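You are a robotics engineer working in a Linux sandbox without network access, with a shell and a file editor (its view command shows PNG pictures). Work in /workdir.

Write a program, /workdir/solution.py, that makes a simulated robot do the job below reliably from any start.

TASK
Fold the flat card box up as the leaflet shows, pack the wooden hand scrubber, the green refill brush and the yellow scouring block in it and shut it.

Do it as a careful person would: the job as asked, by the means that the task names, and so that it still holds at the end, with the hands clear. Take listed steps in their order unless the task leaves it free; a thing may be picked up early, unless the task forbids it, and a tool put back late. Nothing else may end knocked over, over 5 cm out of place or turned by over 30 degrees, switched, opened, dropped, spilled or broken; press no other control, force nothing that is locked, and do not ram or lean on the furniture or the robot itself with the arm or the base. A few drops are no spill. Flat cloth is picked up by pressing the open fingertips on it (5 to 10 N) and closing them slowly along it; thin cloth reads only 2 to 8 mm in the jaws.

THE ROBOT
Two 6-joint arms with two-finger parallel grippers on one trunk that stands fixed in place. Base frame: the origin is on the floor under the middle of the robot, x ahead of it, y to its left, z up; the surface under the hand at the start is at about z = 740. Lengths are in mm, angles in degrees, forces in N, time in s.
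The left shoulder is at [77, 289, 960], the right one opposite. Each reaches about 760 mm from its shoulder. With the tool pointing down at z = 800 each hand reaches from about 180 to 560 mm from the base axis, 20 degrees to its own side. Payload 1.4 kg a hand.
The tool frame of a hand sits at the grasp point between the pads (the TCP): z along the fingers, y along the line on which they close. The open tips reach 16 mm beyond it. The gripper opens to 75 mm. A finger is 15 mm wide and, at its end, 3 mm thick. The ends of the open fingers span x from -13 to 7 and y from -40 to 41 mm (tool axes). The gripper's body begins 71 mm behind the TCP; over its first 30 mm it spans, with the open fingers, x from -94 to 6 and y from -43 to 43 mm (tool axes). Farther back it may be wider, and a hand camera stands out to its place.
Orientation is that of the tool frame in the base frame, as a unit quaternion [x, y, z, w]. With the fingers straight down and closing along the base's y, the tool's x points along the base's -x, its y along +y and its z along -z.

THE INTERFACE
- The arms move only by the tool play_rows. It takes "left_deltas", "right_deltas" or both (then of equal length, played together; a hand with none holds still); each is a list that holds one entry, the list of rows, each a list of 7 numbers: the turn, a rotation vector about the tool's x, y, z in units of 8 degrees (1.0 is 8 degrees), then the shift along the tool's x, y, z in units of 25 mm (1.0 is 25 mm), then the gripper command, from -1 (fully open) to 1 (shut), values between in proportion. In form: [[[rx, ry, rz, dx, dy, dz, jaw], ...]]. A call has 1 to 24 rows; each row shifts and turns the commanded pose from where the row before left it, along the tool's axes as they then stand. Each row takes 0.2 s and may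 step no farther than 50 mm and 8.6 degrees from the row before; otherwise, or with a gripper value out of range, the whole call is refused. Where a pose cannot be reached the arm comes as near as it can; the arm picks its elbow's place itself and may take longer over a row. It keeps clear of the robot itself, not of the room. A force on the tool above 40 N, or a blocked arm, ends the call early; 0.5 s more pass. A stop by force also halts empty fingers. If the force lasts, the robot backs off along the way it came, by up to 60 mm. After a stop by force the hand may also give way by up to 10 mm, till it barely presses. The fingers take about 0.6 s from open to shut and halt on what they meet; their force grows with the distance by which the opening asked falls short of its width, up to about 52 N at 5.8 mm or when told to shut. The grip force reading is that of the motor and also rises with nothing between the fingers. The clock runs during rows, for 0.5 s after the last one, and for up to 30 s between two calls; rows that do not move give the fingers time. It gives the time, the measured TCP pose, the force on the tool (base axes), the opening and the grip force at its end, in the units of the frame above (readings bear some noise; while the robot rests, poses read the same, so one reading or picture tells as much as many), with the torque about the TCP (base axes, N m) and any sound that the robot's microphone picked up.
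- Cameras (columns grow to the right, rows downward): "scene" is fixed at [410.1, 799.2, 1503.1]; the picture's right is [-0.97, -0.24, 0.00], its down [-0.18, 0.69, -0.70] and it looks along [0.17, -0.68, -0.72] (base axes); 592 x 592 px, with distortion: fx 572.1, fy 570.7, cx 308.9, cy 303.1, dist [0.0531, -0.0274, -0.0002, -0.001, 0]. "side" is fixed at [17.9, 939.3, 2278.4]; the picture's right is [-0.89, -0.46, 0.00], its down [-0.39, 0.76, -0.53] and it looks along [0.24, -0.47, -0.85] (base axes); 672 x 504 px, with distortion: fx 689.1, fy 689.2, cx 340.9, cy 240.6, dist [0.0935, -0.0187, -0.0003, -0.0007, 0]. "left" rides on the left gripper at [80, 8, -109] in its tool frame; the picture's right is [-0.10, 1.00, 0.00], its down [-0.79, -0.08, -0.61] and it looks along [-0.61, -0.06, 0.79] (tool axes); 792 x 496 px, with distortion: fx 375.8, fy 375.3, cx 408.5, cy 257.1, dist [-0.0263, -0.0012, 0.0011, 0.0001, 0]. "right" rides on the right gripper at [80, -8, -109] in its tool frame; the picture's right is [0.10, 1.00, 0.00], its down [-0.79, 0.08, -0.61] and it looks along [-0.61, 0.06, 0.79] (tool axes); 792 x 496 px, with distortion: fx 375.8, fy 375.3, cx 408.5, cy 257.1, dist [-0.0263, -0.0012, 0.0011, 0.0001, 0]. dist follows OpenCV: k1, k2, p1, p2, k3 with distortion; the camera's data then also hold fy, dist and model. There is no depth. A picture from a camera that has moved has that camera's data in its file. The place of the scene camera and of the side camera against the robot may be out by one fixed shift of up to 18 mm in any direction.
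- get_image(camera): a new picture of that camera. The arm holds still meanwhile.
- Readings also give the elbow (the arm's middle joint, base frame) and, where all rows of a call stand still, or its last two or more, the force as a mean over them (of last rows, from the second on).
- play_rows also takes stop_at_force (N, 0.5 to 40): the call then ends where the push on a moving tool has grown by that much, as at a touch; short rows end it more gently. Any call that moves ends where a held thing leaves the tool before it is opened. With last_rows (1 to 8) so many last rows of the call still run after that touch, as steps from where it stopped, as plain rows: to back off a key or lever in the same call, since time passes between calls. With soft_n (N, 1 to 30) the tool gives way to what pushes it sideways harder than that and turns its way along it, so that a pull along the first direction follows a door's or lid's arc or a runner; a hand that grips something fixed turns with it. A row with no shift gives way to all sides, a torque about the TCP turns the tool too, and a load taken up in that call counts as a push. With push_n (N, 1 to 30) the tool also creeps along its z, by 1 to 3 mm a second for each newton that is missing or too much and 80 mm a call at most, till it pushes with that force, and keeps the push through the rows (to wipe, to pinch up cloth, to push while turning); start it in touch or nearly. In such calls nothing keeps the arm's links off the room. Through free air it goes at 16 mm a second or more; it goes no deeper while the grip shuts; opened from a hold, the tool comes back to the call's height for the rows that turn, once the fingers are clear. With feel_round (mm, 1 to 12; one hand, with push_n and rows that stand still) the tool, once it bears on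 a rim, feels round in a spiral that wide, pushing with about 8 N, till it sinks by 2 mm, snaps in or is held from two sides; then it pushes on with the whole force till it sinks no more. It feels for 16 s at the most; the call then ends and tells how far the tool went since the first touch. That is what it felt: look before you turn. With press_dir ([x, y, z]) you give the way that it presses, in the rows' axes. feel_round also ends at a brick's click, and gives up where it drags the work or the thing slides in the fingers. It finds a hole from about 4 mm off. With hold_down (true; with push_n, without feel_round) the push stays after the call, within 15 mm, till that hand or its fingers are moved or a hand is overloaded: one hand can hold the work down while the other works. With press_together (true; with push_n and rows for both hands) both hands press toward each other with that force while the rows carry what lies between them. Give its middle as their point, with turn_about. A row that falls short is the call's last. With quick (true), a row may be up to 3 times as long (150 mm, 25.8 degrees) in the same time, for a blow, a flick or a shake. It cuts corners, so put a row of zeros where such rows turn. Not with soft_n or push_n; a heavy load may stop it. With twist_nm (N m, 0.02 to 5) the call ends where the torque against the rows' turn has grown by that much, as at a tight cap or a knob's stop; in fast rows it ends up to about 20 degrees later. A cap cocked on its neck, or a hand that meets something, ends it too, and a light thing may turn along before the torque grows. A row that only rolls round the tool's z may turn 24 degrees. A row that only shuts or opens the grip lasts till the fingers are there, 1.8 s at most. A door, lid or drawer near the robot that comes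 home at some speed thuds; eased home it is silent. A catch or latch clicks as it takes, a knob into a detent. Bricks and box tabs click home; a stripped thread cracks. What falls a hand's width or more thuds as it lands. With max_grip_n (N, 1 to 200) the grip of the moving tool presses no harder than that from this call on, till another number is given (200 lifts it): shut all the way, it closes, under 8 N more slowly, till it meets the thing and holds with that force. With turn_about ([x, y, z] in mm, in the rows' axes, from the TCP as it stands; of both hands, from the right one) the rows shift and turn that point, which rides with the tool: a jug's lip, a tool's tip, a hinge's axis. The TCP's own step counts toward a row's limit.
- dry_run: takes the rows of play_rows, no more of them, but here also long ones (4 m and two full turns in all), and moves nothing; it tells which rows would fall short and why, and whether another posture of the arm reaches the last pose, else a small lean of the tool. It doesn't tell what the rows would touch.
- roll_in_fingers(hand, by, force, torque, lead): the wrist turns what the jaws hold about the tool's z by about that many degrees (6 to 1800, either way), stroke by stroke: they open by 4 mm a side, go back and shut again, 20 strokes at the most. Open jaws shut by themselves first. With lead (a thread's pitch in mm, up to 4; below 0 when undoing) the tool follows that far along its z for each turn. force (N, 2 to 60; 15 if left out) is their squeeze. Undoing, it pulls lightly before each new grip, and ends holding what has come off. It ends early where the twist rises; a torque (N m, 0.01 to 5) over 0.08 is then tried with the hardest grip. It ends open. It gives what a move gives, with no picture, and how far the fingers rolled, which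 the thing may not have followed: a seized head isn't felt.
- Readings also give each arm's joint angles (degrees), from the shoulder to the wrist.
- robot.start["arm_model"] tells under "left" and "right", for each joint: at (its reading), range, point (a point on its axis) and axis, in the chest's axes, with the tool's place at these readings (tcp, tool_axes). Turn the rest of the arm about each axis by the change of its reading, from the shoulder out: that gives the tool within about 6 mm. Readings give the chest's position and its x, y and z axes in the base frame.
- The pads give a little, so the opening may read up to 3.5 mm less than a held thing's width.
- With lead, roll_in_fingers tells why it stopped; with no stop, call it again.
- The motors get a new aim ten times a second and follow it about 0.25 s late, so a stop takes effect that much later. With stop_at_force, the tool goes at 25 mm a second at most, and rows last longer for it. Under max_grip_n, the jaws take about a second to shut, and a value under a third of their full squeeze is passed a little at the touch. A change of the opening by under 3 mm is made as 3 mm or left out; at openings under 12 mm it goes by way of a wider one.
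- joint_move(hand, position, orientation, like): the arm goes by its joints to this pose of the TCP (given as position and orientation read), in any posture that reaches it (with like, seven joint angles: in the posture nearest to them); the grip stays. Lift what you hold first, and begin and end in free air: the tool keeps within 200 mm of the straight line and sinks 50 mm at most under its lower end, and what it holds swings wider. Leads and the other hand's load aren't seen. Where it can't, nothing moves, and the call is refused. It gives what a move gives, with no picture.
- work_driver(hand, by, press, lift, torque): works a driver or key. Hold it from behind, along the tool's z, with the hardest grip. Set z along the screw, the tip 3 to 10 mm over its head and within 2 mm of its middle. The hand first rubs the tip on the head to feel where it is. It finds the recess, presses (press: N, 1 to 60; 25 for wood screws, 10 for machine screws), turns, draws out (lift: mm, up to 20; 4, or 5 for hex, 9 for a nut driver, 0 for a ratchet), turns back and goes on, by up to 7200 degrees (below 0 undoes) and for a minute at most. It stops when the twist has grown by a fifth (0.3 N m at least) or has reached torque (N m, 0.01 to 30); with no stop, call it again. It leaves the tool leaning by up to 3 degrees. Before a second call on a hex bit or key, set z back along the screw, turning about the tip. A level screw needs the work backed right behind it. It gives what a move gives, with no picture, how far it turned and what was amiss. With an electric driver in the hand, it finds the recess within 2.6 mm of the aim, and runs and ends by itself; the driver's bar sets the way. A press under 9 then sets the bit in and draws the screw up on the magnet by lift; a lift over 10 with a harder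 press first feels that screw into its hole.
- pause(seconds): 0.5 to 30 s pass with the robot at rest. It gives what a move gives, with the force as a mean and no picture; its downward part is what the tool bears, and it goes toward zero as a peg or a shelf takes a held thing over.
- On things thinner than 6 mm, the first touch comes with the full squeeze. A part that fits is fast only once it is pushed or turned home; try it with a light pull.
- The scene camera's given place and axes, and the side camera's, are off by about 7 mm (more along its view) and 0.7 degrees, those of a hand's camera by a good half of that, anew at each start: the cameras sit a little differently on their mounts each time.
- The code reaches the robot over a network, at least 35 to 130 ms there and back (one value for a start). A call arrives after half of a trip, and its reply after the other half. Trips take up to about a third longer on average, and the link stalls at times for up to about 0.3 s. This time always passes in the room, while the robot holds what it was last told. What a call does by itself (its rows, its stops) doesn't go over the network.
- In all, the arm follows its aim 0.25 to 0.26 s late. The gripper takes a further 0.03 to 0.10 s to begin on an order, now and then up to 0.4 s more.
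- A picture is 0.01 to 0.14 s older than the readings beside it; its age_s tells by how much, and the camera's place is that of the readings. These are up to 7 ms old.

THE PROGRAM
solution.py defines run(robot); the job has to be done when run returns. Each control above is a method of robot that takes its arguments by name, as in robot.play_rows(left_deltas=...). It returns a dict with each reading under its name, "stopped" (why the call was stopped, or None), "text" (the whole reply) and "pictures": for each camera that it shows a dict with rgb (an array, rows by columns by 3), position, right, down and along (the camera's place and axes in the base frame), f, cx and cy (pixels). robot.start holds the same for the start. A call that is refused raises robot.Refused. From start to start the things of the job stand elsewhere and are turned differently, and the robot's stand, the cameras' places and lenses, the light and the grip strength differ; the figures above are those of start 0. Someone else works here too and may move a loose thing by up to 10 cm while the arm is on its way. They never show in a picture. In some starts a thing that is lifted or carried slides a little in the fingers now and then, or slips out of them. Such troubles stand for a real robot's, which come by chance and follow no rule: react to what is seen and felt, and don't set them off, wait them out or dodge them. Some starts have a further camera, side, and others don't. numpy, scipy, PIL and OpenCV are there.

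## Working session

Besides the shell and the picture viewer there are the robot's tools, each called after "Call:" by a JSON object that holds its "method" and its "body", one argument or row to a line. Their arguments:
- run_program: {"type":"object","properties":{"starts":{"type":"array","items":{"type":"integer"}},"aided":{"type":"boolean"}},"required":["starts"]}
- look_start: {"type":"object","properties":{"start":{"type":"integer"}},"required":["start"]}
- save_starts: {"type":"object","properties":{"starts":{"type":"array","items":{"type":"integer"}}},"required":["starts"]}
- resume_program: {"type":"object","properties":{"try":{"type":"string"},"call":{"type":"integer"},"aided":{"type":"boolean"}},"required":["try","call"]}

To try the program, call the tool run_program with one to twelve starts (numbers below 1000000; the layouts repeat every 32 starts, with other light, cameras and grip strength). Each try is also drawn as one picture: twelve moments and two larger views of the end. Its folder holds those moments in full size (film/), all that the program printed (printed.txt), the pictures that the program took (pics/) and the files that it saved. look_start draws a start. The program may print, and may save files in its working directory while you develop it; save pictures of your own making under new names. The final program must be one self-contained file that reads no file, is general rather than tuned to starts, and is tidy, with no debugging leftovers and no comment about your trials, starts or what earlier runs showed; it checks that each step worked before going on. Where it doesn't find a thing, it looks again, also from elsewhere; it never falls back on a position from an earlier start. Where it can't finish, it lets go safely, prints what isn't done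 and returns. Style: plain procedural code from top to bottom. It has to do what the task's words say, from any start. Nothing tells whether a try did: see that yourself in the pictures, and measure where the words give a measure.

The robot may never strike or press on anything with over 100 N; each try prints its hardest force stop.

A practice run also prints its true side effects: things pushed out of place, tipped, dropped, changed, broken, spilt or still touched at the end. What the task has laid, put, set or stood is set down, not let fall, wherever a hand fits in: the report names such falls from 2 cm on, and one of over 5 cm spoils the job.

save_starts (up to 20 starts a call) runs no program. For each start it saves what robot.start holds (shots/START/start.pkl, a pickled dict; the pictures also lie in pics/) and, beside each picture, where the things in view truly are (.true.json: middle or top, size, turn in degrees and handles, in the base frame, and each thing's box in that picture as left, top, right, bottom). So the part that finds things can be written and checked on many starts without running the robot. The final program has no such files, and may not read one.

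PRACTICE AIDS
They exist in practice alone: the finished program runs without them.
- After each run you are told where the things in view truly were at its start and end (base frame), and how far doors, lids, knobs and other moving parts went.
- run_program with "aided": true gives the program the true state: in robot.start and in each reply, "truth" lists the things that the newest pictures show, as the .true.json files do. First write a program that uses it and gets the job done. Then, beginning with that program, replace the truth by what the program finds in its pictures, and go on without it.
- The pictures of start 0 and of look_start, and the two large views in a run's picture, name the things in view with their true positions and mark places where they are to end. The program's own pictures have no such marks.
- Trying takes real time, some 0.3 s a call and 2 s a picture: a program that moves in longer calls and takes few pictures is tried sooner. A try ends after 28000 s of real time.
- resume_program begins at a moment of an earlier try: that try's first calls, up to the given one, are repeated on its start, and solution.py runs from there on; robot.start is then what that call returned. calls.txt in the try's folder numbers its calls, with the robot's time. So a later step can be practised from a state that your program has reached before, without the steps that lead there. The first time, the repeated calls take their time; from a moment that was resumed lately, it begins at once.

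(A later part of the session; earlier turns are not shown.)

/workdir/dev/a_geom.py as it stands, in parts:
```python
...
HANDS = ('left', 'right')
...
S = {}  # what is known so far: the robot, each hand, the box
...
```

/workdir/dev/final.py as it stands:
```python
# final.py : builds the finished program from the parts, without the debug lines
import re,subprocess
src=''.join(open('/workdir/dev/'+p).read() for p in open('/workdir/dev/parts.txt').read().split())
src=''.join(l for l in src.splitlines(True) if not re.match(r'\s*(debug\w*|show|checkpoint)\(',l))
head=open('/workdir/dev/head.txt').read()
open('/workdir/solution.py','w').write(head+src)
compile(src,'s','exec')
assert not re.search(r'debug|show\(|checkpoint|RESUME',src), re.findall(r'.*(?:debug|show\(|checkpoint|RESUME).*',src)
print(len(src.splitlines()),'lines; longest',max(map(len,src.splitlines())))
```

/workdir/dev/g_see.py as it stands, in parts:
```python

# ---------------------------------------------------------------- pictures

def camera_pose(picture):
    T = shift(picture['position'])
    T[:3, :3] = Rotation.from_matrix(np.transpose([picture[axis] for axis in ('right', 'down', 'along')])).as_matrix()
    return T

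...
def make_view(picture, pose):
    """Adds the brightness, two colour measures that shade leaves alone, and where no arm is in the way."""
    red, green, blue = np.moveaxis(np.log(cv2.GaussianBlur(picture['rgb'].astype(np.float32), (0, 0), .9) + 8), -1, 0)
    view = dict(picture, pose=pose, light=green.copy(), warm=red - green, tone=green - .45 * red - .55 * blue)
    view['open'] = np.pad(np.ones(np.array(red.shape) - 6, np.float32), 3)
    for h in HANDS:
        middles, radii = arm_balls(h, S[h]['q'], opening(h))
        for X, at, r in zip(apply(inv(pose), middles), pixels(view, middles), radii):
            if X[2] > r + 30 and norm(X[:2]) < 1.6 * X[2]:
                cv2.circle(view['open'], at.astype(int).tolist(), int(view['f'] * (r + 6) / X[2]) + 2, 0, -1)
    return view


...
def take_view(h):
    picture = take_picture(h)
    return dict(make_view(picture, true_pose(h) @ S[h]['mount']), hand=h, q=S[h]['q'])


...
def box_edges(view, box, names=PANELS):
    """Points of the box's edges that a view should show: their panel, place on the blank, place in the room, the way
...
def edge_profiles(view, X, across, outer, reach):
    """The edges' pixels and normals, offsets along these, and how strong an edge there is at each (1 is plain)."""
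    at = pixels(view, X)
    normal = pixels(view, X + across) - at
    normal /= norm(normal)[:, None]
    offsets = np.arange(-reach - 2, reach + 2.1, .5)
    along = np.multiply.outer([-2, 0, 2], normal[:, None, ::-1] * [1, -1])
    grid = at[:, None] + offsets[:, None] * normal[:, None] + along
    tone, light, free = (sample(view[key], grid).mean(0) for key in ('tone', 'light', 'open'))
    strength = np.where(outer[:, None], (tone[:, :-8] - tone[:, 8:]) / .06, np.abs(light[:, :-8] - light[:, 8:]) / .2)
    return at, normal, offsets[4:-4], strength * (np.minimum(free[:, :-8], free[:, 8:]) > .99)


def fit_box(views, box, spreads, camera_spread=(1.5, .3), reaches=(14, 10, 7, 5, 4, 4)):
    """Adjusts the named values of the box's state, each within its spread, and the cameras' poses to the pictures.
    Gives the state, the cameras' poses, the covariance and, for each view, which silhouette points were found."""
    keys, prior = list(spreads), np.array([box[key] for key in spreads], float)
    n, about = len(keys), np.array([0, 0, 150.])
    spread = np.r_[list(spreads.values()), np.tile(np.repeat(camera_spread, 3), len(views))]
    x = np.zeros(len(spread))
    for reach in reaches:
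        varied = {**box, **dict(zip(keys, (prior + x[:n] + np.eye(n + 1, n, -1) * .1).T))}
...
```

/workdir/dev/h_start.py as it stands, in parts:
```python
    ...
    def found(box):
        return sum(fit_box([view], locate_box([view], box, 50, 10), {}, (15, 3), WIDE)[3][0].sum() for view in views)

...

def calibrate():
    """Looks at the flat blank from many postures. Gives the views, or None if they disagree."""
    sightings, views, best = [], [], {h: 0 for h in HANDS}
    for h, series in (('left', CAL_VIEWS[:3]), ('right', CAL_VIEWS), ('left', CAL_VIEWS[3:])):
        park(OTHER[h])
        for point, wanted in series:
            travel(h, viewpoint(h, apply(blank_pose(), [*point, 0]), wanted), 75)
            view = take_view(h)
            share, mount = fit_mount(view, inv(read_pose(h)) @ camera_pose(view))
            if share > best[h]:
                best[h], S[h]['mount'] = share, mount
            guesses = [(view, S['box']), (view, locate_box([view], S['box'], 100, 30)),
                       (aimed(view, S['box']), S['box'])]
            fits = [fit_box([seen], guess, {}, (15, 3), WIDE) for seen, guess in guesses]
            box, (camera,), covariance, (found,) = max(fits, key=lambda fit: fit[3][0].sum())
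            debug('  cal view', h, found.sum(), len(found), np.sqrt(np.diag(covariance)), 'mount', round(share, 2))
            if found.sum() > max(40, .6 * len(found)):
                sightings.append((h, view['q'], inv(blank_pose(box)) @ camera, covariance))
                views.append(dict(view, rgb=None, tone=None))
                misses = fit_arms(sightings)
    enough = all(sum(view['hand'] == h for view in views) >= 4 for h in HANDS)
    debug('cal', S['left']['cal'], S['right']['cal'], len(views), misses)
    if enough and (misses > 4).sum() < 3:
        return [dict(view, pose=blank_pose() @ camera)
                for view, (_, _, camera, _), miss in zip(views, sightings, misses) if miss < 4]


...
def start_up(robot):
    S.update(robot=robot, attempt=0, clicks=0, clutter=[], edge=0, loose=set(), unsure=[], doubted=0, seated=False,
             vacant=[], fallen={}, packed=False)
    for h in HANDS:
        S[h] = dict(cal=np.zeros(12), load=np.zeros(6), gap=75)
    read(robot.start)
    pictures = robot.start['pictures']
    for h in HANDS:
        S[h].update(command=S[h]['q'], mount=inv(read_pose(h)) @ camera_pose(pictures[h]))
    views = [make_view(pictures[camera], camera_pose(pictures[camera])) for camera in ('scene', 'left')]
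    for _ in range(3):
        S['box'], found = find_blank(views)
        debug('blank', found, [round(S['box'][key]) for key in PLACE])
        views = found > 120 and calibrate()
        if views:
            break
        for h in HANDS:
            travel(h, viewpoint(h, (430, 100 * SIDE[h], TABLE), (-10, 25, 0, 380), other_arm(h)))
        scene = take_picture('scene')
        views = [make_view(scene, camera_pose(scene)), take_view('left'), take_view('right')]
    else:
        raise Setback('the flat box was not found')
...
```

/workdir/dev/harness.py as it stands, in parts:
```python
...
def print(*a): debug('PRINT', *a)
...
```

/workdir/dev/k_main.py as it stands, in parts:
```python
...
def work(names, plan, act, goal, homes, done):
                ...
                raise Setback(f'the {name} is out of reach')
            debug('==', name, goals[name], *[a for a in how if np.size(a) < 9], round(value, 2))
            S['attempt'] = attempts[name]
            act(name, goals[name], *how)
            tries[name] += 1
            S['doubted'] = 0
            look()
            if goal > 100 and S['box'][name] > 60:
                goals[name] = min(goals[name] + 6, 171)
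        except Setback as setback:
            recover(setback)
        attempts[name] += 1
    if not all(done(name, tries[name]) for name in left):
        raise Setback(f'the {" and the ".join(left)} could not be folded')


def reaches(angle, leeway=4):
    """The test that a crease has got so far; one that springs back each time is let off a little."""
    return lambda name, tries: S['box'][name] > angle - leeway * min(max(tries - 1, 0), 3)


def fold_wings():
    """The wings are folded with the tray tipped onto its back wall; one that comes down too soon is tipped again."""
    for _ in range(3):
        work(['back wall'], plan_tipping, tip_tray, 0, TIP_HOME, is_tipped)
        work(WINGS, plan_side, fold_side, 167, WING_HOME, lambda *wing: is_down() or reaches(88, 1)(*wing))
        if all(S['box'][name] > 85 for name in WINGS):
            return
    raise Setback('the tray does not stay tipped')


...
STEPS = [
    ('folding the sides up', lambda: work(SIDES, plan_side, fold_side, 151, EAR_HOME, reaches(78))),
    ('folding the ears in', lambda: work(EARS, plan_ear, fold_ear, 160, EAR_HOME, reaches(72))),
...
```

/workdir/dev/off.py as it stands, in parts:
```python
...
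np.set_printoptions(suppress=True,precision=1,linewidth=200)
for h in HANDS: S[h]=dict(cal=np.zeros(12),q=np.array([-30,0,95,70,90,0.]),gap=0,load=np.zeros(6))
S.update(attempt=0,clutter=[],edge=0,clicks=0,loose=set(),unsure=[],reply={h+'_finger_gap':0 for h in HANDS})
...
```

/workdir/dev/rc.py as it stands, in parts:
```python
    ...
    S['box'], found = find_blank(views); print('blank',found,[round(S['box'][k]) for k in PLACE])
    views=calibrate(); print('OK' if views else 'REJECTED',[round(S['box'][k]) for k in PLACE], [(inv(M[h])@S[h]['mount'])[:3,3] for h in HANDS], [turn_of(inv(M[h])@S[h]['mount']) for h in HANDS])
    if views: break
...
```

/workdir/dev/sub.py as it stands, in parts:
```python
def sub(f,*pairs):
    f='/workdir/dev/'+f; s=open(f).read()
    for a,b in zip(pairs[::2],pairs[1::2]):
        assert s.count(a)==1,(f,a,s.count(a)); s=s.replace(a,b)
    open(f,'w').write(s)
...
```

```bash
cd /workdir/dev; cat > ed.py <<'EOF'
from sub import *
sub('g_see.py', """    view['open'] = np.pad(np.ones(np.array(red.shape) - 6, np.float32), 3)
""", """    view.update(plain=PLAIN, open=np.pad(np.ones(np.array(red.shape) - 6, np.float32), 3))
""", """# ---------------------------------------------------------------- pictures

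""", """# ---------------------------------------------------------------- pictures

PLAIN = .06  # the step in tone from card to table, unless a camera's colours are pale


""", "hand=h, q=S[h]['q'])", "hand=h, q=S[h]['q'], plain=S[h]['plain'])",
"""    strength = np.where(outer[:, None], (tone[:, :-8] - tone[:, 8:]) / .06, np.abs(light[:, :-8] - light[:, 8:]) / .2)
""", """    strength = np.where(outer[:, None], (tone[:, :-8] - tone[:, 8:]) / view['plain'],
                        np.abs(light[:, :-8] - light[:, 8:]) / .2)
""", '''def fit_box(views''', '''def tone_step(view, box):
    """The step in tone that this view shows along the box's silhouette."""
    _, _, X, across, outer = box_edges(view, box)
    return np.percentile(edge_profiles(view, X, across, outer, 3)[3][outer].max(1), 60) * view['plain']


def fit_box(views''')
sub('h_start.py', "    sightings, views, best = [], [], {h: 0 for h in HANDS}\n",
 "    sightings, views, best, steps = [], [], {h: 0 for h in HANDS}, {h: [] for h in HANDS}\n",
"""            if found.sum() > max(40, .6 * len(found)):
""", """            if found.sum() > max(25, .35 * len(found)):
                steps[h].append(tone_step(dict(view, pose=camera), box))
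                S[h]['plain'] = np.clip(1.25 * np.median(steps[h]), .6 * PLAIN, PLAIN)
            if found.sum() > max(40, least * len(found)):
""", '''def calibrate():
    """Looks at the flat blank from many postures. Gives the views, or None if they disagree."""
''', '''def calibrate(least):
    """Looks at the flat blank from many postures. Gives the views that show at least this share of its outline, or
    None if they disagree."""
''', "    for _ in range(3):\n        S['box'], found", "    for least in (.6, .52, .45):\n        S['box'], found", "and calibrate()", "and calibrate(least)",
"load=np.zeros(6), gap=75)", "load=np.zeros(6), gap=75, plain=PLAIN)")
sub('k_main.py', """                goals[name] = min(goals[name] + 6, 171)
""", """                goals[name] = min(goals[name] + 6, 171)
            elif goal > 100:
                tries[name] -= 1  # the stroke has missed the panel
""", "EAR_HOME, reaches(78))", "EAR_HOME, reaches(81, 2))")
sub('off.py', "gap=0,load=np.zeros(6))", "gap=0,load=np.zeros(6),plain=PLAIN)")
sub('rc.py', "views=calibrate();", "views=calibrate(.6); print([round(S[h]['plain'],4) for h in HANDS]);")
EOF
python3 ed.py; export OPENBLAS_NUM_THREADS=1; grep -n "'tone'" i_items.py e_pack.py
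(python3 rc.py 075_start437 1 > /tmp/r1.txt; for s in 419 422 425 428 431; do python3 rc.py 075_start$s 1 | tail -3 | cut -c1-250; done >> /tmp/r1.txt) & (python3 rc.py 074_start414 1 > /tmp/r2.txt;  for s in 434 440 443 446 449; do python3 rc.py 075_start$s 1 | tail -3| cut -c1-250; done >> /tmp/r2.txt); wait; cat /tmp/r1.txt /tmp/r2.txt | sed 's/\[array.*//'
```

```text
i_items.py:41:    green, bristles = above(view['tone']) / .15, prism(70, 24, 14, 20)
i_items.py:47:        grey = -above(view['warm'] + view['tone']) / .13
blank 221 [316, 156, 25]
s/004_left.png  cal view left 77 102 [2.  1.6 0.5 0.3 0.4 0.3] mount 0.98
s/007_left.png  cal view left 49 55 [2.2 0.9 1.3 0.3 0.9 0.2] mount 0.97
s/011_left.png  cal view left 66 74 [0.7 0.8 0.5 0.3 0.2 0.2] mount 1.0
/016_right.png  cal view right 63 90 [4.  1.6 0.7 0.5 0.8 0.3] mount 0.98
/019_right.png  cal view right 78 120 [1.1 0.6 0.5 0.2 0.2 0.1] mount 0.98
/022_right.png  cal view right 55 68 [3.2 4.  2.  1.4 1.1 0.7] mount 0.98
/024_right.png  cal view right 119 163 [1.2 0.7 0.4 0.1 0.3 0.2] mount 0.9
/027_right.png  cal view right 70 70 [2.4 2.9 5.4 0.9 0.7 0.2] mount 0.95
/029_right.png  cal view right 63 63 [1.8 0.5 0.9 0.2 0.5 0.2] mount 0.97
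/032_right.png  cal view right 75 111 [1.2 0.6 0.5 0.2 0.2 0.1] mount 0.97
s/037_left.png  cal view left 76 87 [1.7 1.7 0.7 0.4 0.4 0.3] mount 1.0
s/040_left.png  cal view left 37 60 [1.8 0.9 1.9 0.7 0.5 0.3] mount 0.98
s/043_left.png  cal view left 52 62 [4.  1.2 1.6 0.6 1.2 0.1] mount 1.0
s/046_left.png  cal view left 76 93 [1.7 1.1 0.5 0.2 0.3 0.4] mount 0.97
cal [ 0.2 -0.3  0.7 -1.5  1.6 -1.8 -1.6 -4.   2.6 -0.3 -0.7  1.1] [ 0.1  0.3  0.7 -0.2  1.5 -1.3  1.6  4.   1.7  0.8 -0.8 -0.2] 13 [0.8 1.4 0.5 1.1 1.2 2.6 1.3 1.6 1.3 1.3 0.9 1.8 1.3]
[np.float32(0.0579), np.float32(0.0428)]
OK [327, 161, 25] 
cal [-0.  -0.2  0.6  0.9  2.4  0.8  2.8 -1.4  0.6 -0.8  0.6  0.7] [ 0.   0.1  0.4 -0.9 -0.8  1.2 -2.8  1.4 -1.2 -0.7  0.2  0.2] 13 [1.4 1.5 0.7 1.4 1.3 1.  1.5 2.2 0.8 0.9 0.4 1.5 1.1]
[np.float32(0.06), np.float32(0.058)]
OK [427, 236, -43] 
cal [-0.2  0.  -0.1 -1.4  0.3  5.6 -1.4 -1.   0.  -0.3 -0.9 -0.6] [-0.2 -0.1  0.2 -0.3  0.3 -4.3  1.4  1.  -2.1 -0.1 -0.6 -1.1] 14 [1.3 3.2 0.8 1.8 1.7 1.3 1.5 1.3 2.6 1.1 1.  1.4 3.7 1.6]
[np.float32(0.06), np.float32(0.06)]
OK [537, 65, 45] 
cal [-0.3 -0.1  0.1 -1.4  0.4 -2.5  2.5 -2.9 -0.3 -1.5  0.5 -0.8] [-0.2 -0.   0.4 -3.2  0.3 -3.6 -2.5  2.9  0.5 -0.   0.5  1.2] 13 [0.8 1.  0.7 2.  1.6 1.1 2.5 1.1 1.1 2.5 2.6 3.6 2. ]
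[np.float32(0.06), np.float32(0.06)]
OK [381, 198, -87] 
cal [-0.4  0.1  0.8 -4.5 -0.6  2.9 -8.2  1.6  4.9 -0.2 -0.2 -0.2] [-1.1 -0.1  0.5  0.9 -1.5 -0.1  8.2 -1.6 -1.7  0.4  1.1  0.4] 13 [1.3 1.5 0.8 0.9 1.5 1.3 1.6 1.1 1.3 0.7 2.4 1.5 1.2]
[np.float32(0.06), np.float32(0.06)]
OK [376, 117, -96] 
cal [-0.1 -0.   0.3 -2.3 -1.  -2.6  1.4  0.6 -0.5 -1.3  0.  -2.5] [-0.   0.1  0.6 -2.9  1.5  2.7 -1.4 -0.6  2.6  0.2  0.4  0.2] 14 [0.9 1.4 1.4 3.2 1.9 2.3 2.6 2.3 1.5 1.7 2.  1.  0.5 1.4]
[np.float32(0.0566), np.float32(0.0517)]
OK [384, 212, -147] 
blank 360 [551, 146, 23]
s/004_left.png  cal view left 88 100 [1.8 1.  0.5 0.2 0.3 0.2] mount 0.98
s/007_left.png  cal view left 62 63 [1.7 0.8 1.5 0.3 0.7 0.1] mount 0.98
s/011_left.png  cal view left 61 62 [0.9 1.5 0.8 0.6 0.3 0.2] mount 1.0
/017_right.png  cal view right 95 113 [1.2 0.5 0.4 0.1 0.2 0.1] mount 0.97
/020_right.png  cal view right 73 101 [0.9 1.5 0.7 0.3 0.3 0.3] mount 0.98
/024_right.png  cal view right 42 43 [3.2 5.1 4.9 1.4 1.2 0.8] mount 0.8
/027_right.png  cal view right 98 140 [1.5 0.8 1.  0.2 0.4 0.2] mount 0.93
/030_right.png  cal view right 100 105 [1.4 0.8 0.8 0.2 0.3 0.1] mount 0.9
/033_right.png  cal view right 56 61 [2.3 0.6 0.6 0.2 0.8 0.1] mount 0.95
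/036_right.png  cal view right 114 119 [0.6 0.4 0.3 0.1 0.1 0.1] mount 0.97
s/042_left.png  cal view left 125 134 [0.7 0.8 0.3 0.2 0.2 0.1] mount 1.0
s/045_left.png  cal view left 67 81 [1.1 0.3 0.4 0.1 0.3 0.2] mount 0.98
s/049_left.png  cal view left 64 66 [2.2 1.2 1.  0.5 0.6 0.1] mount 0.98
s/052_left.png  cal view left 91 95 [0.8 0.7 0.5 0.2 0.2 0.2] mount 0.9
cal [-0.1 -0.   0.3  2.5  0.2 -2.1 -0.7 -1.4 -0.8 -0.5 -1.2  1.1] [-0.1 -0.1 -0.1  5.3  1.   3.7  0.7  1.4 -6.1  0.5 -0.9 -0.7] 14 [1.9 1.9 1.1 1.9 0.6 2.4 0.4 1.8 2.6 1.3 1.6 2.4 1.7 1.7]
[np.float32(0.06), np.float32(0.06)]
OK [523, 151, 21] 
cal [-0.3 -0.1  0.6 -5.2  0.4  2.3 -9.7 -2.   5.  -0.8 -0.4  0.9] [-0.7  0.2  0.8  0.1 -1.1  0.2  9.7  2.   0.6  0.1 -0.  -0.4] 13 [2.5 0.4 0.8 0.7 1.8 1.1 2.2 1.6 0.9 1.  1.2 1.4 1.6]
[np.float32(0.055), np.float32(0.0502)]
OK [338, 125, 16] 
cal [-0.2  0.1  0.5  2.8 -0.4 -1.1  3.6 -2.   1.7 -0.8 -0.6  2. ] [-0.1 -0.1  0.3  2.   1.3 -2.2 -3.6  2.  -3.3 -0.5 -0.7  0.4] 13 [1.1 1.  1.4 1.2 1.6 2.  1.8 1.8 1.2 1.  3.1 1.  1.6]
[np.float32(0.06), np.float32(0.06)]
OK [383, 243, -77] 
cal [-0.1 -0.5  1.9  0.1 -0.2  2.8  5.1 -0.7  3.3 -1.2  0.2  0. ] [ 0.   0.3  0.6  0.4  2.  -0.6 -5.1  0.7  1.9 -0.7  0.8  1. ] 14 [1.1 0.7 0.6 1.2 2.3 1.2 1.6 3.1 0.9 1.3 1.2 0.8 2.2 2.4]
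[np.float32(0.0542), np.float32(0.0575)]
OK [339, 196, -9] 
cal [-0.2 -0.2  0.5  2.3  0.1 -2.2 -0.5 -1.6 -1.2 -0.4 -1.5  1.2] [-0.2  0.1  0.1  5.2  0.9  3.6  0.5  1.6 -3.8  1.6 -0.1  0.2] 14 [1.4 3.1 1.3 2.1 0.7 3.1 1.2 1.2 2.4 1.2 1.4 2.2 2.1 1.6]
[np.float32(0.06), np.float32(0.06)]
OK [523, 150, 20] 
cal [-0.  -0.2  0.8 -0.3 -0.  -0.3  0.8  1.1  0.7 -0.4 -0.5 -0.1] [-0.  -0.1  1.1 -0.6  0.1  0.2 -0.8 -1.1  1.7 -0.9  0.2  0.2] 14 [1.8 0.6 1.2 0.7 0.8 0.9 1.8 1.8 1.2 1.3 1.1 1.3 2.9 2.6]
[np.float32(0.06), np.float32(0.0563)]
OK [377, 70, -10] 
```

```bash
cd /workdir/dev; python3 final.py; python3 astcheck.py; cp ../solution.py ../solution_076.py; rm -rf ../dev_bak_076; cp -r ../dev ../dev_bak_076; diff ../solution_075.py ../solution.py
```

```text
2387 lines; longest 120
unused globals ['_', 'run']
669a670,672
> PLAIN = .06  # the step in tone from card to table, unless a camera's colours are pale
> 
> 
695c698
<     view['open'] = np.pad(np.ones(np.array(red.shape) - 6, np.float32), 3)
---
>     view.update(plain=PLAIN, open=np.pad(np.ones(np.array(red.shape) - 6, np.float32), 3))
712c715
<     return dict(make_view(picture, true_pose(h) @ S[h]['mount']), hand=h, q=S[h]['q'])
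---
>     return dict(make_view(picture, true_pose(h) @ S[h]['mount']), hand=h, q=S[h]['q'], plain=S[h]['plain'])
802c805,806
<     strength = np.where(outer[:, None], (tone[:, :-8] - tone[:, 8:]) / .06, np.abs(light[:, :-8] - light[:, 8:]) / .2)
---
>     strength = np.where(outer[:, None], (tone[:, :-8] - tone[:, 8:]) / view['plain'],
>                         np.abs(light[:, :-8] - light[:, 8:]) / .2)
805a810,815
> def tone_step(view, box):
>     """The step in tone that this view shows along the box's silhouette."""
>     _, _, X, across, outer = box_edges(view, box)
>     return np.percentile(edge_profiles(view, X, across, outer, 3)[3][outer].max(1), 60) * view['plain']
> 
> 
977,979c987,990
< def calibrate():
<     """Looks at the flat blank from many postures. Gives the views, or None if they disagree."""
<     sightings, views, best = [], [], {h: 0 for h in HANDS}
---
> def calibrate(least):
>     """Looks at the flat blank from many postures. Gives the views that show at least this share of its outline, or
>     None if they disagree."""
>     sightings, views, best, steps = [], [], {h: 0 for h in HANDS}, {h: [] for h in HANDS}
992c1003,1006
<             if found.sum() > max(40, .6 * len(found)):
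---
>             if found.sum() > max(25, .35 * len(found)):
>                 steps[h].append(tone_step(dict(view, pose=camera), box))
>                 S[h]['plain'] = np.clip(1.25 * np.median(steps[h]), .6 * PLAIN, PLAIN)
>             if found.sum() > max(40, least * len(found)):
1040c1054
<         S[h] = dict(cal=np.zeros(12), load=np.zeros(6), gap=75)
---
>         S[h] = dict(cal=np.zeros(12), load=np.zeros(6), gap=75, plain=PLAIN)
1046c1060
<     for _ in range(3):
---
>     for least in (.6, .52, .45):
1048c1062
<         views = found > 120 and calibrate()
---
>         views = found > 120 and calibrate(least)
2306a2321,2322
>             elif goal > 100:
>                 tries[name] -= 1  # the stroke has missed the panel
2357c2373
<     ('folding the sides up', lambda: work(SIDES, plan_side, fold_side, 151, EAR_HOME, reaches(78))),
---
>     ('folding the sides up', lambda: work(SIDES, plan_side, fold_side, 151, EAR_HOME, reaches(81, 2))),
```

Call:
{"method": "run_program", "body": {
  "starts": [419,437,455,458,461,464,467,470,473,476,479,482]
}}

```text
start 419: the program ran to its end; ended at 1874 s after 1016 calls; force stops 1, the hardest at 40 N; side effects: none; picture: runs/076_start419/film.png
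truly, at the start (base frame, mm): flat card box middle [431.0, 230.0, 741.0], turned -43.0 degrees; wooden hand scrubber middle [357.0, -82.0, 754.0], turned -102.0 degrees; flat card box inside top [432.0, 232.0, 743.0], turned -43.0 degrees; green refill brush middle [438.0, -109.0, 754.0], turned 74.0 degrees; yellow scouring block middle [520.0, -130.0, 754.0], turned -109.0 degrees; grey order tray middle [439.0, -106.0, 746.0], turned -106.0 degrees; flat card box left front ear middle [271.0, 239.0, 741.0], turned to -0.0 degrees (shut 90.0, open 0.0); flat card box front wall middle [360.0, 155.0, 741.0], turned to -0.0 degrees (shut 90.0, open 0.0); flat card box wall top middle [340.0, 133.0, 741.0], turned to -0.0 degrees (shut 90.0, open 0.0); flat card box left side middle [340.0, 314.0, 741.0], turned to 0.0 degrees (shut 90.0, open 0.0); flat card box inner wall middle [320.0, 111.0, 741.0], turned to 0.0 degrees (shut 90.0, open 0.0); flat card box right front ear middle [451.0, 71.0, 741.0], turned to -0.0 degrees (shut 90.0, open 0.0); flat card box left back ear middle [410.0, 389.0, 741.0], turned to 0.0 degrees (shut 90.0, open 0.0); flat card box back wall middle [501.0, 306.0, 741.0], turned to -0.0 degrees (shut 90.0, open 0.0); flat card box right side middle [521.0, 146.0, 741.0], turned to 0.0 degrees (shut 90.0, open 0.0); flat card box right back ear middle [591.0, 222.0, 741.0], turned to 0.0 degrees (shut 90.0, open 0.0)
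truly, at the end (base frame, mm): flat card box middle [396.0, 105.0, 741.0], turned -7.0 degrees; wooden hand scrubber middle [419.0, 82.0, 753.0], turned -7.0 degrees; flat card box inside top [396.0, 106.0, 743.0], turned -7.0 degrees; green refill brush middle [426.0, 138.0, 753.0], turned -152.0 degrees; yellow scouring block middle [357.0, 118.0, 753.0], turned -96.0 degrees; flat card box wall top middle [388.0, 32.0, 795.0], turned to 80.6 degrees (shut 90.0, open 0.0); flat card box front wall middle [387.0, 28.0, 768.0], turned to 89.5 degrees (shut 90.0, open 0.0); flat card box inner wall middle [388.0, 35.0, 770.0], turned to 98.5 degrees (shut 90.0, open 0.0); flat card box lid flap middle [389.0, 40.0, 768.0], turned to 85.6 degrees (shut 90.0, open 0.0); flat card box left front ear middle [321.0, 40.0, 768.0], turned to 89.6 degrees (shut 90.0, open 0.0); flat card box lid middle [397.0, 112.0, 792.0], turned to 94.2 degrees (shut 90.0, open 0.0); flat card box right front ear middle [454.0, 24.0, 768.0], turned to 89.6 degrees (shut 90.0, open 0.0); flat card box left back ear middle [338.0, 185.0, 768.0], turned to 89.5 degrees (shut 90.0, open 0.0); flat card box left lid wing middle [306.0, 120.0, 772.0], turned to 92.3 degrees (shut 90.0, open 0.0); flat card box left side middle [300.0, 116.0, 768.0], turned to 90.3 degrees (shut 90.0, open 0.0); flat card box right lid wing middle [488.0, 98.0, 772.0], turned to 91.1 degrees (shut 90.0, open 0.0)
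truly, parts that move: flat card box left front ear turns from 90 (shut) to 0 (open) degrees: -0 at the start, -21.2 to 159 on the way, 89.6 at the end; flat card box front wall turns from 90 (shut) to 0 (open) degrees: -0 at the start, -0.1 to 90.7 on the way, 89.5 at the end; flat card box wall top turns from 90 (shut) to 0 (open) degrees: -0 at the start, -0 to 98.7 on the way, 80.6 at the end; flat card box left side turns from 90 (shut) to 0 (open) degrees: 0 at the start, 0 to 144.1 on the way, 90.3 at the end; flat card box inner wall turns from 90 (shut) to 0 (open) degrees: 0 at the start, 0 to 110.9 on the way, 98.5 at the end; flat card box right front ear turns from 90 (shut) to 0 (open) degrees: -0 at the start, -53.1 to 162.4 on the way, 89.6 at the end; flat card box left back ear turns from 90 (shut) to 0 (open) degrees: 0 at the start, -21.2 to 158.9 on the way, 89.5 at the end; flat card box back wall turns from 90 (shut) to 0 (open) degrees: -0 at the start, -1 to 90.5 on the way, 87.7 at the end
the left arm was held up

start 437: the program ran to its end; ended at 2018 s after 1160 calls; force stops 1, the hardest at 40 N; side effects: none; picture: runs/076_start437/film.png
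truly, at the start (base frame, mm): flat card box middle [329.0, 163.0, 741.0], turned 25.0 degrees; wooden hand scrubber middle [282.0, -288.0, 754.0], turned 13.0 degrees; flat card box inside top [328.0, 164.0, 743.0], turned 25.0 degrees; green refill brush middle [272.0, -203.0, 754.0], turned -171.0 degrees; yellow scouring block middle [256.0, -120.0, 754.0], turned 6.0 degrees; grey order tray middle [269.0, -204.0, 746.0], turned 9.0 degrees; flat card box left front ear middle [261.0, 17.0, 741.0], turned to -0.0 degrees (shut 90.0, open 0.0); flat card box left side middle [218.0, 110.0, 741.0], turned to 0.0 degrees (shut 90.0, open 0.0); flat card box front wall middle [373.0, 69.0, 741.0], turned to -0.0 degrees (shut 90.0, open 0.0); flat card box wall top middle [386.0, 42.0, 741.0], turned to -0.0 degrees (shut 90.0, open 0.0); flat card box inner wall middle [398.0, 15.0, 741.0], turned to 0.0 degrees (shut 90.0, open 0.0); flat card box left back ear middle [174.0, 203.0, 741.0], turned to 0.0 degrees (shut 90.0, open 0.0); flat card box back wall middle [285.0, 256.0, 741.0], turned to -0.0 degrees (shut 90.0, open 0.0); flat card box right front ear middle [484.0, 122.0, 741.0], turned to -0.0 degrees (shut 90.0, open 0.0); flat card box right side middle [441.0, 215.0, 741.0], turned to 0.0 degrees (shut 90.0, open 0.0); flat card box left lid wing middle [141.0, 300.0, 741.0], turned to 0.0 degrees (shut 90.0, open 0.0)
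truly, at the end (base frame, mm): flat card box middle [389.0, 109.0, 741.0], turned -6.0 degrees; wooden hand scrubber middle [408.0, 83.0, 753.0], turned 172.0 degrees; flat card box inside top [389.0, 111.0, 743.0], turned -6.0 degrees; green refill brush middle [415.0, 140.0, 753.0], turned -60.0 degrees; yellow scouring block middle [347.0, 128.0, 753.0], turned 85.0 degrees; flat card box wall top middle [381.0, 36.0, 795.0], turned to 82.8 degrees (shut 90.0, open 0.0); flat card box left front ear middle [314.0, 43.0, 768.0], turned to 89.6 degrees (shut 90.0, open 0.0); flat card box front wall middle [381.0, 33.0, 768.0], turned to 89.5 degrees (shut 90.0, open 0.0); flat card box inner wall middle [382.0, 40.0, 769.0], turned to 96.4 degrees (shut 90.0, open 0.0); flat card box lid flap middle [382.0, 44.0, 767.0], turned to 85.4 degrees (shut 90.0, open 0.0); flat card box lid middle [390.0, 116.0, 792.0], turned to 94.4 degrees (shut 90.0, open 0.0); flat card box left back ear middle [329.0, 189.0, 768.0], turned to 89.5 degrees (shut 90.0, open 0.0); flat card box back wall middle [397.0, 186.0, 768.0], turned to 87.7 degrees (shut 90.0, open 0.0); flat card box left lid wing middle [298.0, 123.0, 771.0], turned to 91.9 degrees (shut 90.0, open 0.0); flat card box right front ear middle [448.0, 29.0, 768.0], turned to 89.6 degrees (shut 90.0, open 0.0); flat card box left side middle [293.0, 119.0, 768.0], turned to 89.7 degrees (shut 90.0, open 0.0)
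truly, parts that move: flat card box left front ear turns from 90 (shut) to 0 (open) degrees: -0 at the start, -28.1 to 159.9 on the way, 89.6 at the end; flat card box left side turns from 90 (shut) to 0 (open) degrees: 0 at the start, 0 to 147 on the way, 89.7 at the end; flat card box front wall turns from 90 (shut) to 0 (open) degrees: -0 at the start, -0 to 90.5 on the way, 89.5 at the end; flat card box wall top turns from 90 (shut) to 0 (open) degrees: -0 at the start, -0.3 to 98.6 on the way, 82.8 at the end; flat card box inner wall turns from 90 (shut) to 0 (open) degrees: 0 at the start, -0.2 to 108.7 on the way, 96.4 at the end; flat card box left back ear turns from 90 (shut) to 0 (open) degrees: 0 at the start, -28 to 155.1 on the way, 89.5 at the end; flat card box back wall turns from 90 (shut) to 0 (open) degrees: -0 at the start, -0.7 to 90.5 on the way, 87.7 at the end; flat card box right front ear turns from 90 (shut) to 0 (open) degrees: -0 at the start, -33.3 to 160.1 on the way, 89.6 at the end
the right arm was held up
the right arm was held up
the right arm was held up
the inner wall is not between the fingers
the right arm was held up
the wooden hand scrubber is not to be seen at its place

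start 455: the program ran to its end; ended at 1631 s after 935 calls; force stops 0; side effects: none; picture: runs/076_start455/film.png
truly, at the start (base frame, mm): flat card box middle [336.0, 131.0, 741.0], turned -86.0 degrees; wooden hand scrubber middle [352.0, -306.0, 754.0], turned -40.0 degrees; flat card box inside top [338.0, 132.0, 743.0], turned -86.0 degrees; green refill brush middle [413.0, -247.0, 754.0], turned 136.0 degrees; yellow scouring block middle [470.0, -183.0, 754.0], turned -47.0 degrees; grey order tray middle [411.0, -244.0, 746.0], turned -44.0 degrees; flat card box front wall middle [233.0, 124.0, 741.0], turned to -0.0 degrees (shut 90.0, open 0.0); flat card box right side middle [345.0, 9.0, 741.0], turned to 0.0 degrees (shut 90.0, open 0.0); flat card box wall top middle [203.0, 122.0, 741.0], turned to -0.0 degrees (shut 90.0, open 0.0); flat card box back wall middle [439.0, 139.0, 741.0], turned to -0.0 degrees (shut 90.0, open 0.0); flat card box right front ear middle [242.0, 2.0, 741.0], turned to -0.0 degrees (shut 90.0, open 0.0); flat card box inner wall middle [174.0, 120.0, 741.0], turned to -0.0 degrees (shut 90.0, open 0.0); flat card box right back ear middle [447.0, 16.0, 741.0], turned to 0.0 degrees (shut 90.0, open 0.0); flat card box left side middle [327.0, 254.0, 741.0], turned to 0.0 degrees (shut 90.0, open 0.0); flat card box left front ear middle [225.0, 247.0, 741.0], turned to -0.0 degrees (shut 90.0, open 0.0); flat card box left back ear middle [430.0, 261.0, 741.0], turned to 0.0 degrees (shut 90.0, open 0.0)
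truly, at the end (base frame, mm): flat card box middle [390.0, 108.0, 741.0], turned -7.0 degrees; wooden hand scrubber middle [421.0, 81.0, 753.0], turned -7.0 degrees; green refill brush middle [426.0, 143.0, 753.0], turned 125.0 degrees; yellow scouring block middle [349.0, 124.0, 753.0], turned 83.0 degrees; flat card box wall top middle [381.0, 35.0, 795.0], turned to 82.9 degrees (shut 90.0, open 0.0); flat card box left front ear middle [314.0, 43.0, 768.0], turned to 89.6 degrees (shut 90.0, open 0.0); flat card box left back ear middle [333.0, 189.0, 768.0], turned to 89.5 degrees (shut 90.0, open 0.0); flat card box inner wall middle [381.0, 39.0, 769.0], turned to 96.3 degrees (shut 90.0, open 0.0); flat card box front wall middle [381.0, 31.0, 768.0], turned to 89.5 degrees (shut 90.0, open 0.0); flat card box lid middle [391.0, 115.0, 792.0], turned to 94.3 degrees (shut 90.0, open 0.0); flat card box left lid wing middle [302.0, 123.0, 772.0], turned to 96.5 degrees (shut 90.0, open 0.0); flat card box lid flap middle [382.0, 43.0, 767.0], turned to 85.5 degrees (shut 90.0, open 0.0); flat card box left side middle [294.0, 120.0, 768.0], turned to 90.1 degrees (shut 90.0, open 0.0); flat card box back wall middle [400.0, 185.0, 768.0], turned to 87.8 degrees (shut 90.0, open 0.0); flat card box right front ear middle [447.0, 26.0, 768.0], turned to 89.6 degrees (shut 90.0, open 0.0); flat card box right lid wing middle [481.0, 101.0, 772.0], turned to 92.9 degrees (shut 90.0, open 0.0)
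truly, parts that move: flat card box front wall turns from 90 (shut) to 0 (open) degrees: -0 at the start, -0.1 to 90.7 on the way, 89.5 at the end; flat card box right side turns from 90 (shut) to 0 (open) degrees: 0 at the start, 0 to 152.1 on the way, 90.4 at the end; flat card box wall top turns from 90 (shut) to 0 (open) degrees: -0 at the start, -0 to 98.9 on the way, 82.9 at the end; flat card box back wall turns from 90 (shut) to 0 (open) degrees: -0 at the start, -0.8 to 90.5 on the way, 87.8 at the end; flat card box right front ear turns from 90 (shut) to 0 (open) degrees: -0 at the start, -47.3 to 154.1 on the way, 89.6 at the end; flat card box inner wall turns from 90 (shut) to 0 (open) degrees: -0 at the start, -0 to 109.1 on the way, 96.3 at the end; flat card box right back ear turns from 90 (shut) to 0 (open) degrees: 0 at the start, -47.2 to 166.3 on the way, 89.5 at the end; flat card box left side turns from 90 (shut) to 0 (open) degrees: 0 at the start, 0 to 150.7 on the way, 90.1 at the end

start 458: the program ran to its end; ended at 1697 s after 987 calls; force stops 1, the hardest at 40 N; side effects: none; picture: runs/076_start458/film.png
truly, at the start (base frame, mm): flat card box middle [428.0, 147.0, 741.0], turned -76.0 degrees; wooden hand scrubber middle [485.0, -145.0, 754.0], turned -85.0 degrees; flat card box inside top [429.0, 147.0, 743.0], turned -76.0 degrees; green refill brush middle [570.0, -147.0, 754.0], turned 91.0 degrees; yellow scouring block middle [655.0, -143.0, 754.0], turned -92.0 degrees; flat card box wall top middle [298.0, 115.0, 741.0], turned to -0.0 degrees (shut 90.0, open 0.0); flat card box front wall middle [327.0, 122.0, 741.0], turned to -0.0 degrees (shut 90.0, open 0.0); flat card box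 inner wall middle [270.0, 107.0, 741.0], turned to -0.0 degrees (shut 90.0, open 0.0); flat card box right front ear middle [358.0, 3.0, 741.0], turned to -0.0 degrees (shut 90.0, open 0.0); flat card box left front ear middle [298.0, 241.0, 741.0], turned to -0.0 degrees (shut 90.0, open 0.0); flat card box right side middle [458.0, 28.0, 741.0], turned to 0.0 degrees (shut 90.0, open 0.0); flat card box left side middle [398.0, 267.0, 741.0], turned to 0.0 degrees (shut 90.0, open 0.0); flat card box back wall middle [528.0, 172.0, 741.0], turned to -0.0 degrees (shut 90.0, open 0.0); flat card box right back ear middle [557.0, 53.0, 741.0], turned to 0.0 degrees (shut 90.0, open 0.0); flat card box left back ear middle [497.0, 291.0, 741.0], turned to 0.0 degrees (shut 90.0, open 0.0); flat card box lid middle [623.0, 196.0, 741.0], turned to 0.0 degrees (shut 90.0, open 0.0)
truly, at the end (base frame, mm): flat card box middle [384.0, 115.0, 741.0], turned -5.0 degrees; wooden hand scrubber middle [416.0, 92.0, 753.0], turned -4.0 degrees; flat card box inside top [384.0, 117.0, 743.0], turned -5.0 degrees; green refill brush middle [416.0, 147.0, 753.0], turned 163.0 degrees; yellow scouring block middle [344.0, 130.0, 753.0], turned -96.0 degrees; flat card box wall top middle [377.0, 42.0, 795.0], turned to 81.7 degrees (shut 90.0, open 0.0); flat card box left back ear middle [324.0, 194.0, 768.0], turned to 89.5 degrees (shut 90.0, open 0.0); flat card box back wall middle [391.0, 192.0, 768.0], turned to 87.8 degrees (shut 90.0, open 0.0); flat card box left front ear middle [310.0, 48.0, 768.0], turned to 89.6 degrees (shut 90.0, open 0.0); flat card box front wall middle [377.0, 38.0, 768.0], turned to 89.5 degrees (shut 90.0, open 0.0); flat card box inner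 wall middle [378.0, 45.0, 769.0], turned to 97.5 degrees (shut 90.0, open 0.0); flat card box lid flap middle [378.0, 50.0, 767.0], turned to 85.4 degrees (shut 90.0, open 0.0); flat card box lid middle [385.0, 122.0, 792.0], turned to 94.4 degrees (shut 90.0, open 0.0); flat card box left lid wing middle [293.0, 128.0, 771.0], turned to 89.5 degrees (shut 90.0, open 0.0); flat card box left side middle [288.0, 124.0, 768.0], turned to 90.2 degrees (shut 90.0, open 0.0); flat card box right front ear middle [444.0, 36.0, 768.0], turned to 89.6 degrees (shut 90.0, open 0.0)
truly, parts that move: flat card box wall top turns from 90 (shut) to 0 (open) degrees: -0 at the start, -0 to 98.5 on the way, 81.7 at the end; flat card box front wall turns from 90 (shut) to 0 (open) degrees: -0 at the start, -1.8 to 90.5 on the way, 89.5 at the end; flat card box inner wall turns from 90 (shut) to 0 (open) degrees: -0 at the start, -0 to 105.8 on the way, 97.5 at the end; flat card box right front ear turns from 90 (shut) to 0 (open) degrees: -0 at the start, -35.7 to 157.7 on the way, 89.6 at the end; flat card box left front ear turns from 90 (shut) to 0 (open) degrees: -0 at the start, -39.1 to 164.5 on the way, 89.6 at the end; flat card box right side turns from 90 (shut) to 0 (open) degrees: 0 at the start, 0 to 149.3 on the way, 89.6 at the end; flat card box left side turns from 90 (shut) to 0 (open) degrees: 0 at the start, 0 to 149.8 on the way, 90.2 at the end; flat card box back wall turns from 90 (shut) to 0 (open) degrees: -0 at the start, -1.8 to 90.5 on the way, 87.8 at the end
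the right arm was held up
the right hand is far off its path
the right hand is far off its path
the right arm was held up

start 461: the program ran to its end; ended at 1554 s after 909 calls; force stops 0; side effects: none; picture: runs/076_start461/film.png
truly, at the start (base frame, mm): flat card box middle [330.0, 224.0, 741.0], turned -112.0 degrees; wooden hand scrubber middle [434.0, -107.0, 754.0], turned 102.0 degrees; flat card box inside top [332.0, 224.0, 743.0], turned -112.0 degrees; green refill brush middle [350.0, -116.0, 754.0], turned -82.0 degrees; yellow scouring block middle [266.0, -131.0, 754.0], turned 95.0 degrees; grey order tray middle [350.0, -119.0, 746.0], turned 98.0 degrees; flat card box front wall middle [235.0, 263.0, 741.0], turned to -0.0 degrees (shut 90.0, open 0.0); flat card box right back ear middle [379.0, 72.0, 741.0], turned to 0.0 degrees (shut 90.0, open 0.0); flat card box back wall middle [426.0, 185.0, 741.0], turned to -0.0 degrees (shut 90.0, open 0.0); flat card box wall top middle [207.0, 275.0, 741.0], turned to -0.0 degrees (shut 90.0, open 0.0); flat card box left side middle [377.0, 338.0, 741.0], turned to 0.0 degrees (shut 90.0, open 0.0); flat card box right side middle [284.0, 110.0, 741.0], turned to 0.0 degrees (shut 90.0, open 0.0); flat card box left front ear middle [282.0, 377.0, 741.0], turned to -0.0 degrees (shut 90.0, open 0.0); flat card box inner wall middle [180.0, 286.0, 741.0], turned to -0.0 degrees (shut 90.0, open 0.0); flat card box right front ear middle [189.0, 149.0, 741.0], turned to -0.0 degrees (shut 90.0, open 0.0); flat card box right lid wing middle [477.0, 43.0, 741.0], turned to 0.0 degrees (shut 90.0, open 0.0)
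truly, at the end (base frame, mm): flat card box middle [394.0, 113.0, 741.0], turned -7.0 degrees; wooden hand scrubber middle [418.0, 87.0, 753.0], turned 174.0 degrees; flat card box inside top [394.0, 114.0, 743.0], turned -7.0 degrees; green refill brush middle [424.0, 142.0, 753.0], turned -31.0 degrees; yellow scouring block middle [353.0, 130.0, 753.0], turned 83.0 degrees; flat card box wall top middle [385.0, 40.0, 795.0], turned to 82.9 degrees (shut 90.0, open 0.0); flat card box left back ear middle [336.0, 194.0, 768.0], turned to 89.5 degrees (shut 90.0, open 0.0); flat card box left front ear middle [319.0, 48.0, 768.0], turned to 89.6 degrees (shut 90.0, open 0.0); flat card box inner wall middle [386.0, 44.0, 769.0], turned to 96.3 degrees (shut 90.0, open 0.0); flat card box front wall middle [385.0, 36.0, 768.0], turned to 89.5 degrees (shut 90.0, open 0.0); flat card box lid middle [395.0, 120.0, 791.0], turned to 94.8 degrees (shut 90.0, open 0.0); flat card box lid flap middle [386.0, 48.0, 766.0], turned to 84.9 degrees (shut 90.0, open 0.0); flat card box left lid wing middle [306.0, 128.0, 771.0], turned to 98.1 degrees (shut 90.0, open 0.0); flat card box left side middle [298.0, 124.0, 768.0], turned to 90.1 degrees (shut 90.0, open 0.0); flat card box right front ear middle [452.0, 32.0, 768.0], turned to 89.6 degrees (shut 90.0, open 0.0); flat card box back wall middle [403.0, 190.0, 768.0], turned to 87.8 degrees (shut 90.0, open 0.0)
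truly, parts that move: flat card box front wall turns from 90 (shut) to 0 (open) degrees: -0 at the start, -0 to 90.5 on the way, 89.5 at the end; flat card box right back ear turns from 90 (shut) to 0 (open) degrees: 0 at the start, -40.8 to 163.6 on the way, 89.6 at the end; flat card box back wall turns from 90 (shut) to 0 (open) degrees: -0 at the start, -0.8 to 90.5 on the way, 87.8 at the end; flat card box wall top turns from 90 (shut) to 0 (open) degrees: -0 at the start, -0 to 98.6 on the way, 82.9 at the end; flat card box left side turns from 90 (shut) to 0 (open) degrees: 0 at the start, 0 to 150.3 on the way, 90.1 at the end; flat card box right side turns from 90 (shut) to 0 (open) degrees: 0 at the start, 0 to 150.3 on the way, 89.7 at the end; flat card box left front ear turns from 90 (shut) to 0 (open) degrees: -0 at the start, -41 to 166.9 on the way, 89.6 at the end; flat card box inner wall turns from 90 (shut) to 0 (open) degrees: -0 at the start, -0 to 99.3 on the way, 96.3 at the end

start 464: the program ran to its end; ended at 1716 s after 963 calls; force stops 0; side effects: none; picture: runs/076_start464/film.png
truly, at the start (base frame, mm): flat card box middle [374.0, 175.0, 741.0], turned -29.0 degrees; wooden hand scrubber middle [548.0, -228.0, 754.0], turned 21.0 degrees; flat card box inside top [374.0, 176.0, 743.0], turned -29.0 degrees; green refill brush middle [527.0, -145.0, 754.0], turned -163.0 degrees; yellow scouring block middle [500.0, -65.0, 754.0], turned 14.0 degrees; flat card box front wall middle [324.0, 84.0, 741.0], turned to -0.0 degrees (shut 90.0, open 0.0); flat card box left front ear middle [216.0, 144.0, 741.0], turned to -0.0 degrees (shut 90.0, open 0.0); flat card box wall top middle [310.0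, 58.0, 741.0], turned to -0.0 degrees (shut 90.0, open 0.0); flat card box left side middle [266.0, 234.0, 741.0], turned to -0.0 degrees (shut 90.0, open 0.0); flat card box inner wall middle [296.0, 32.0, 741.0], turned to 0.0 degrees (shut 90.0, open 0.0); flat card box back wall middle [423.0, 265.0, 741.0], turned to -0.0 degrees (shut 90.0, open 0.0); flat card box right front ear middle [432.0, 26.0, 741.0], turned to -0.0 degrees (shut 90.0, open 0.0); flat card box left back ear middle [315.0, 324.0, 741.0], turned to 0.0 degrees (shut 90.0, open 0.0); flat card box right side middle [482.0, 116.0, 741.0], turned to 0.0 degrees (shut 90.0, open 0.0); flat card box right back ear middle [531.0, 206.0, 741.0], turned to 0.0 degrees (shut 90.0, open 0.0); flat card box lid middle [470.0, 351.0, 741.0], turned to 0.0 degrees (shut 90.0, open 0.0)
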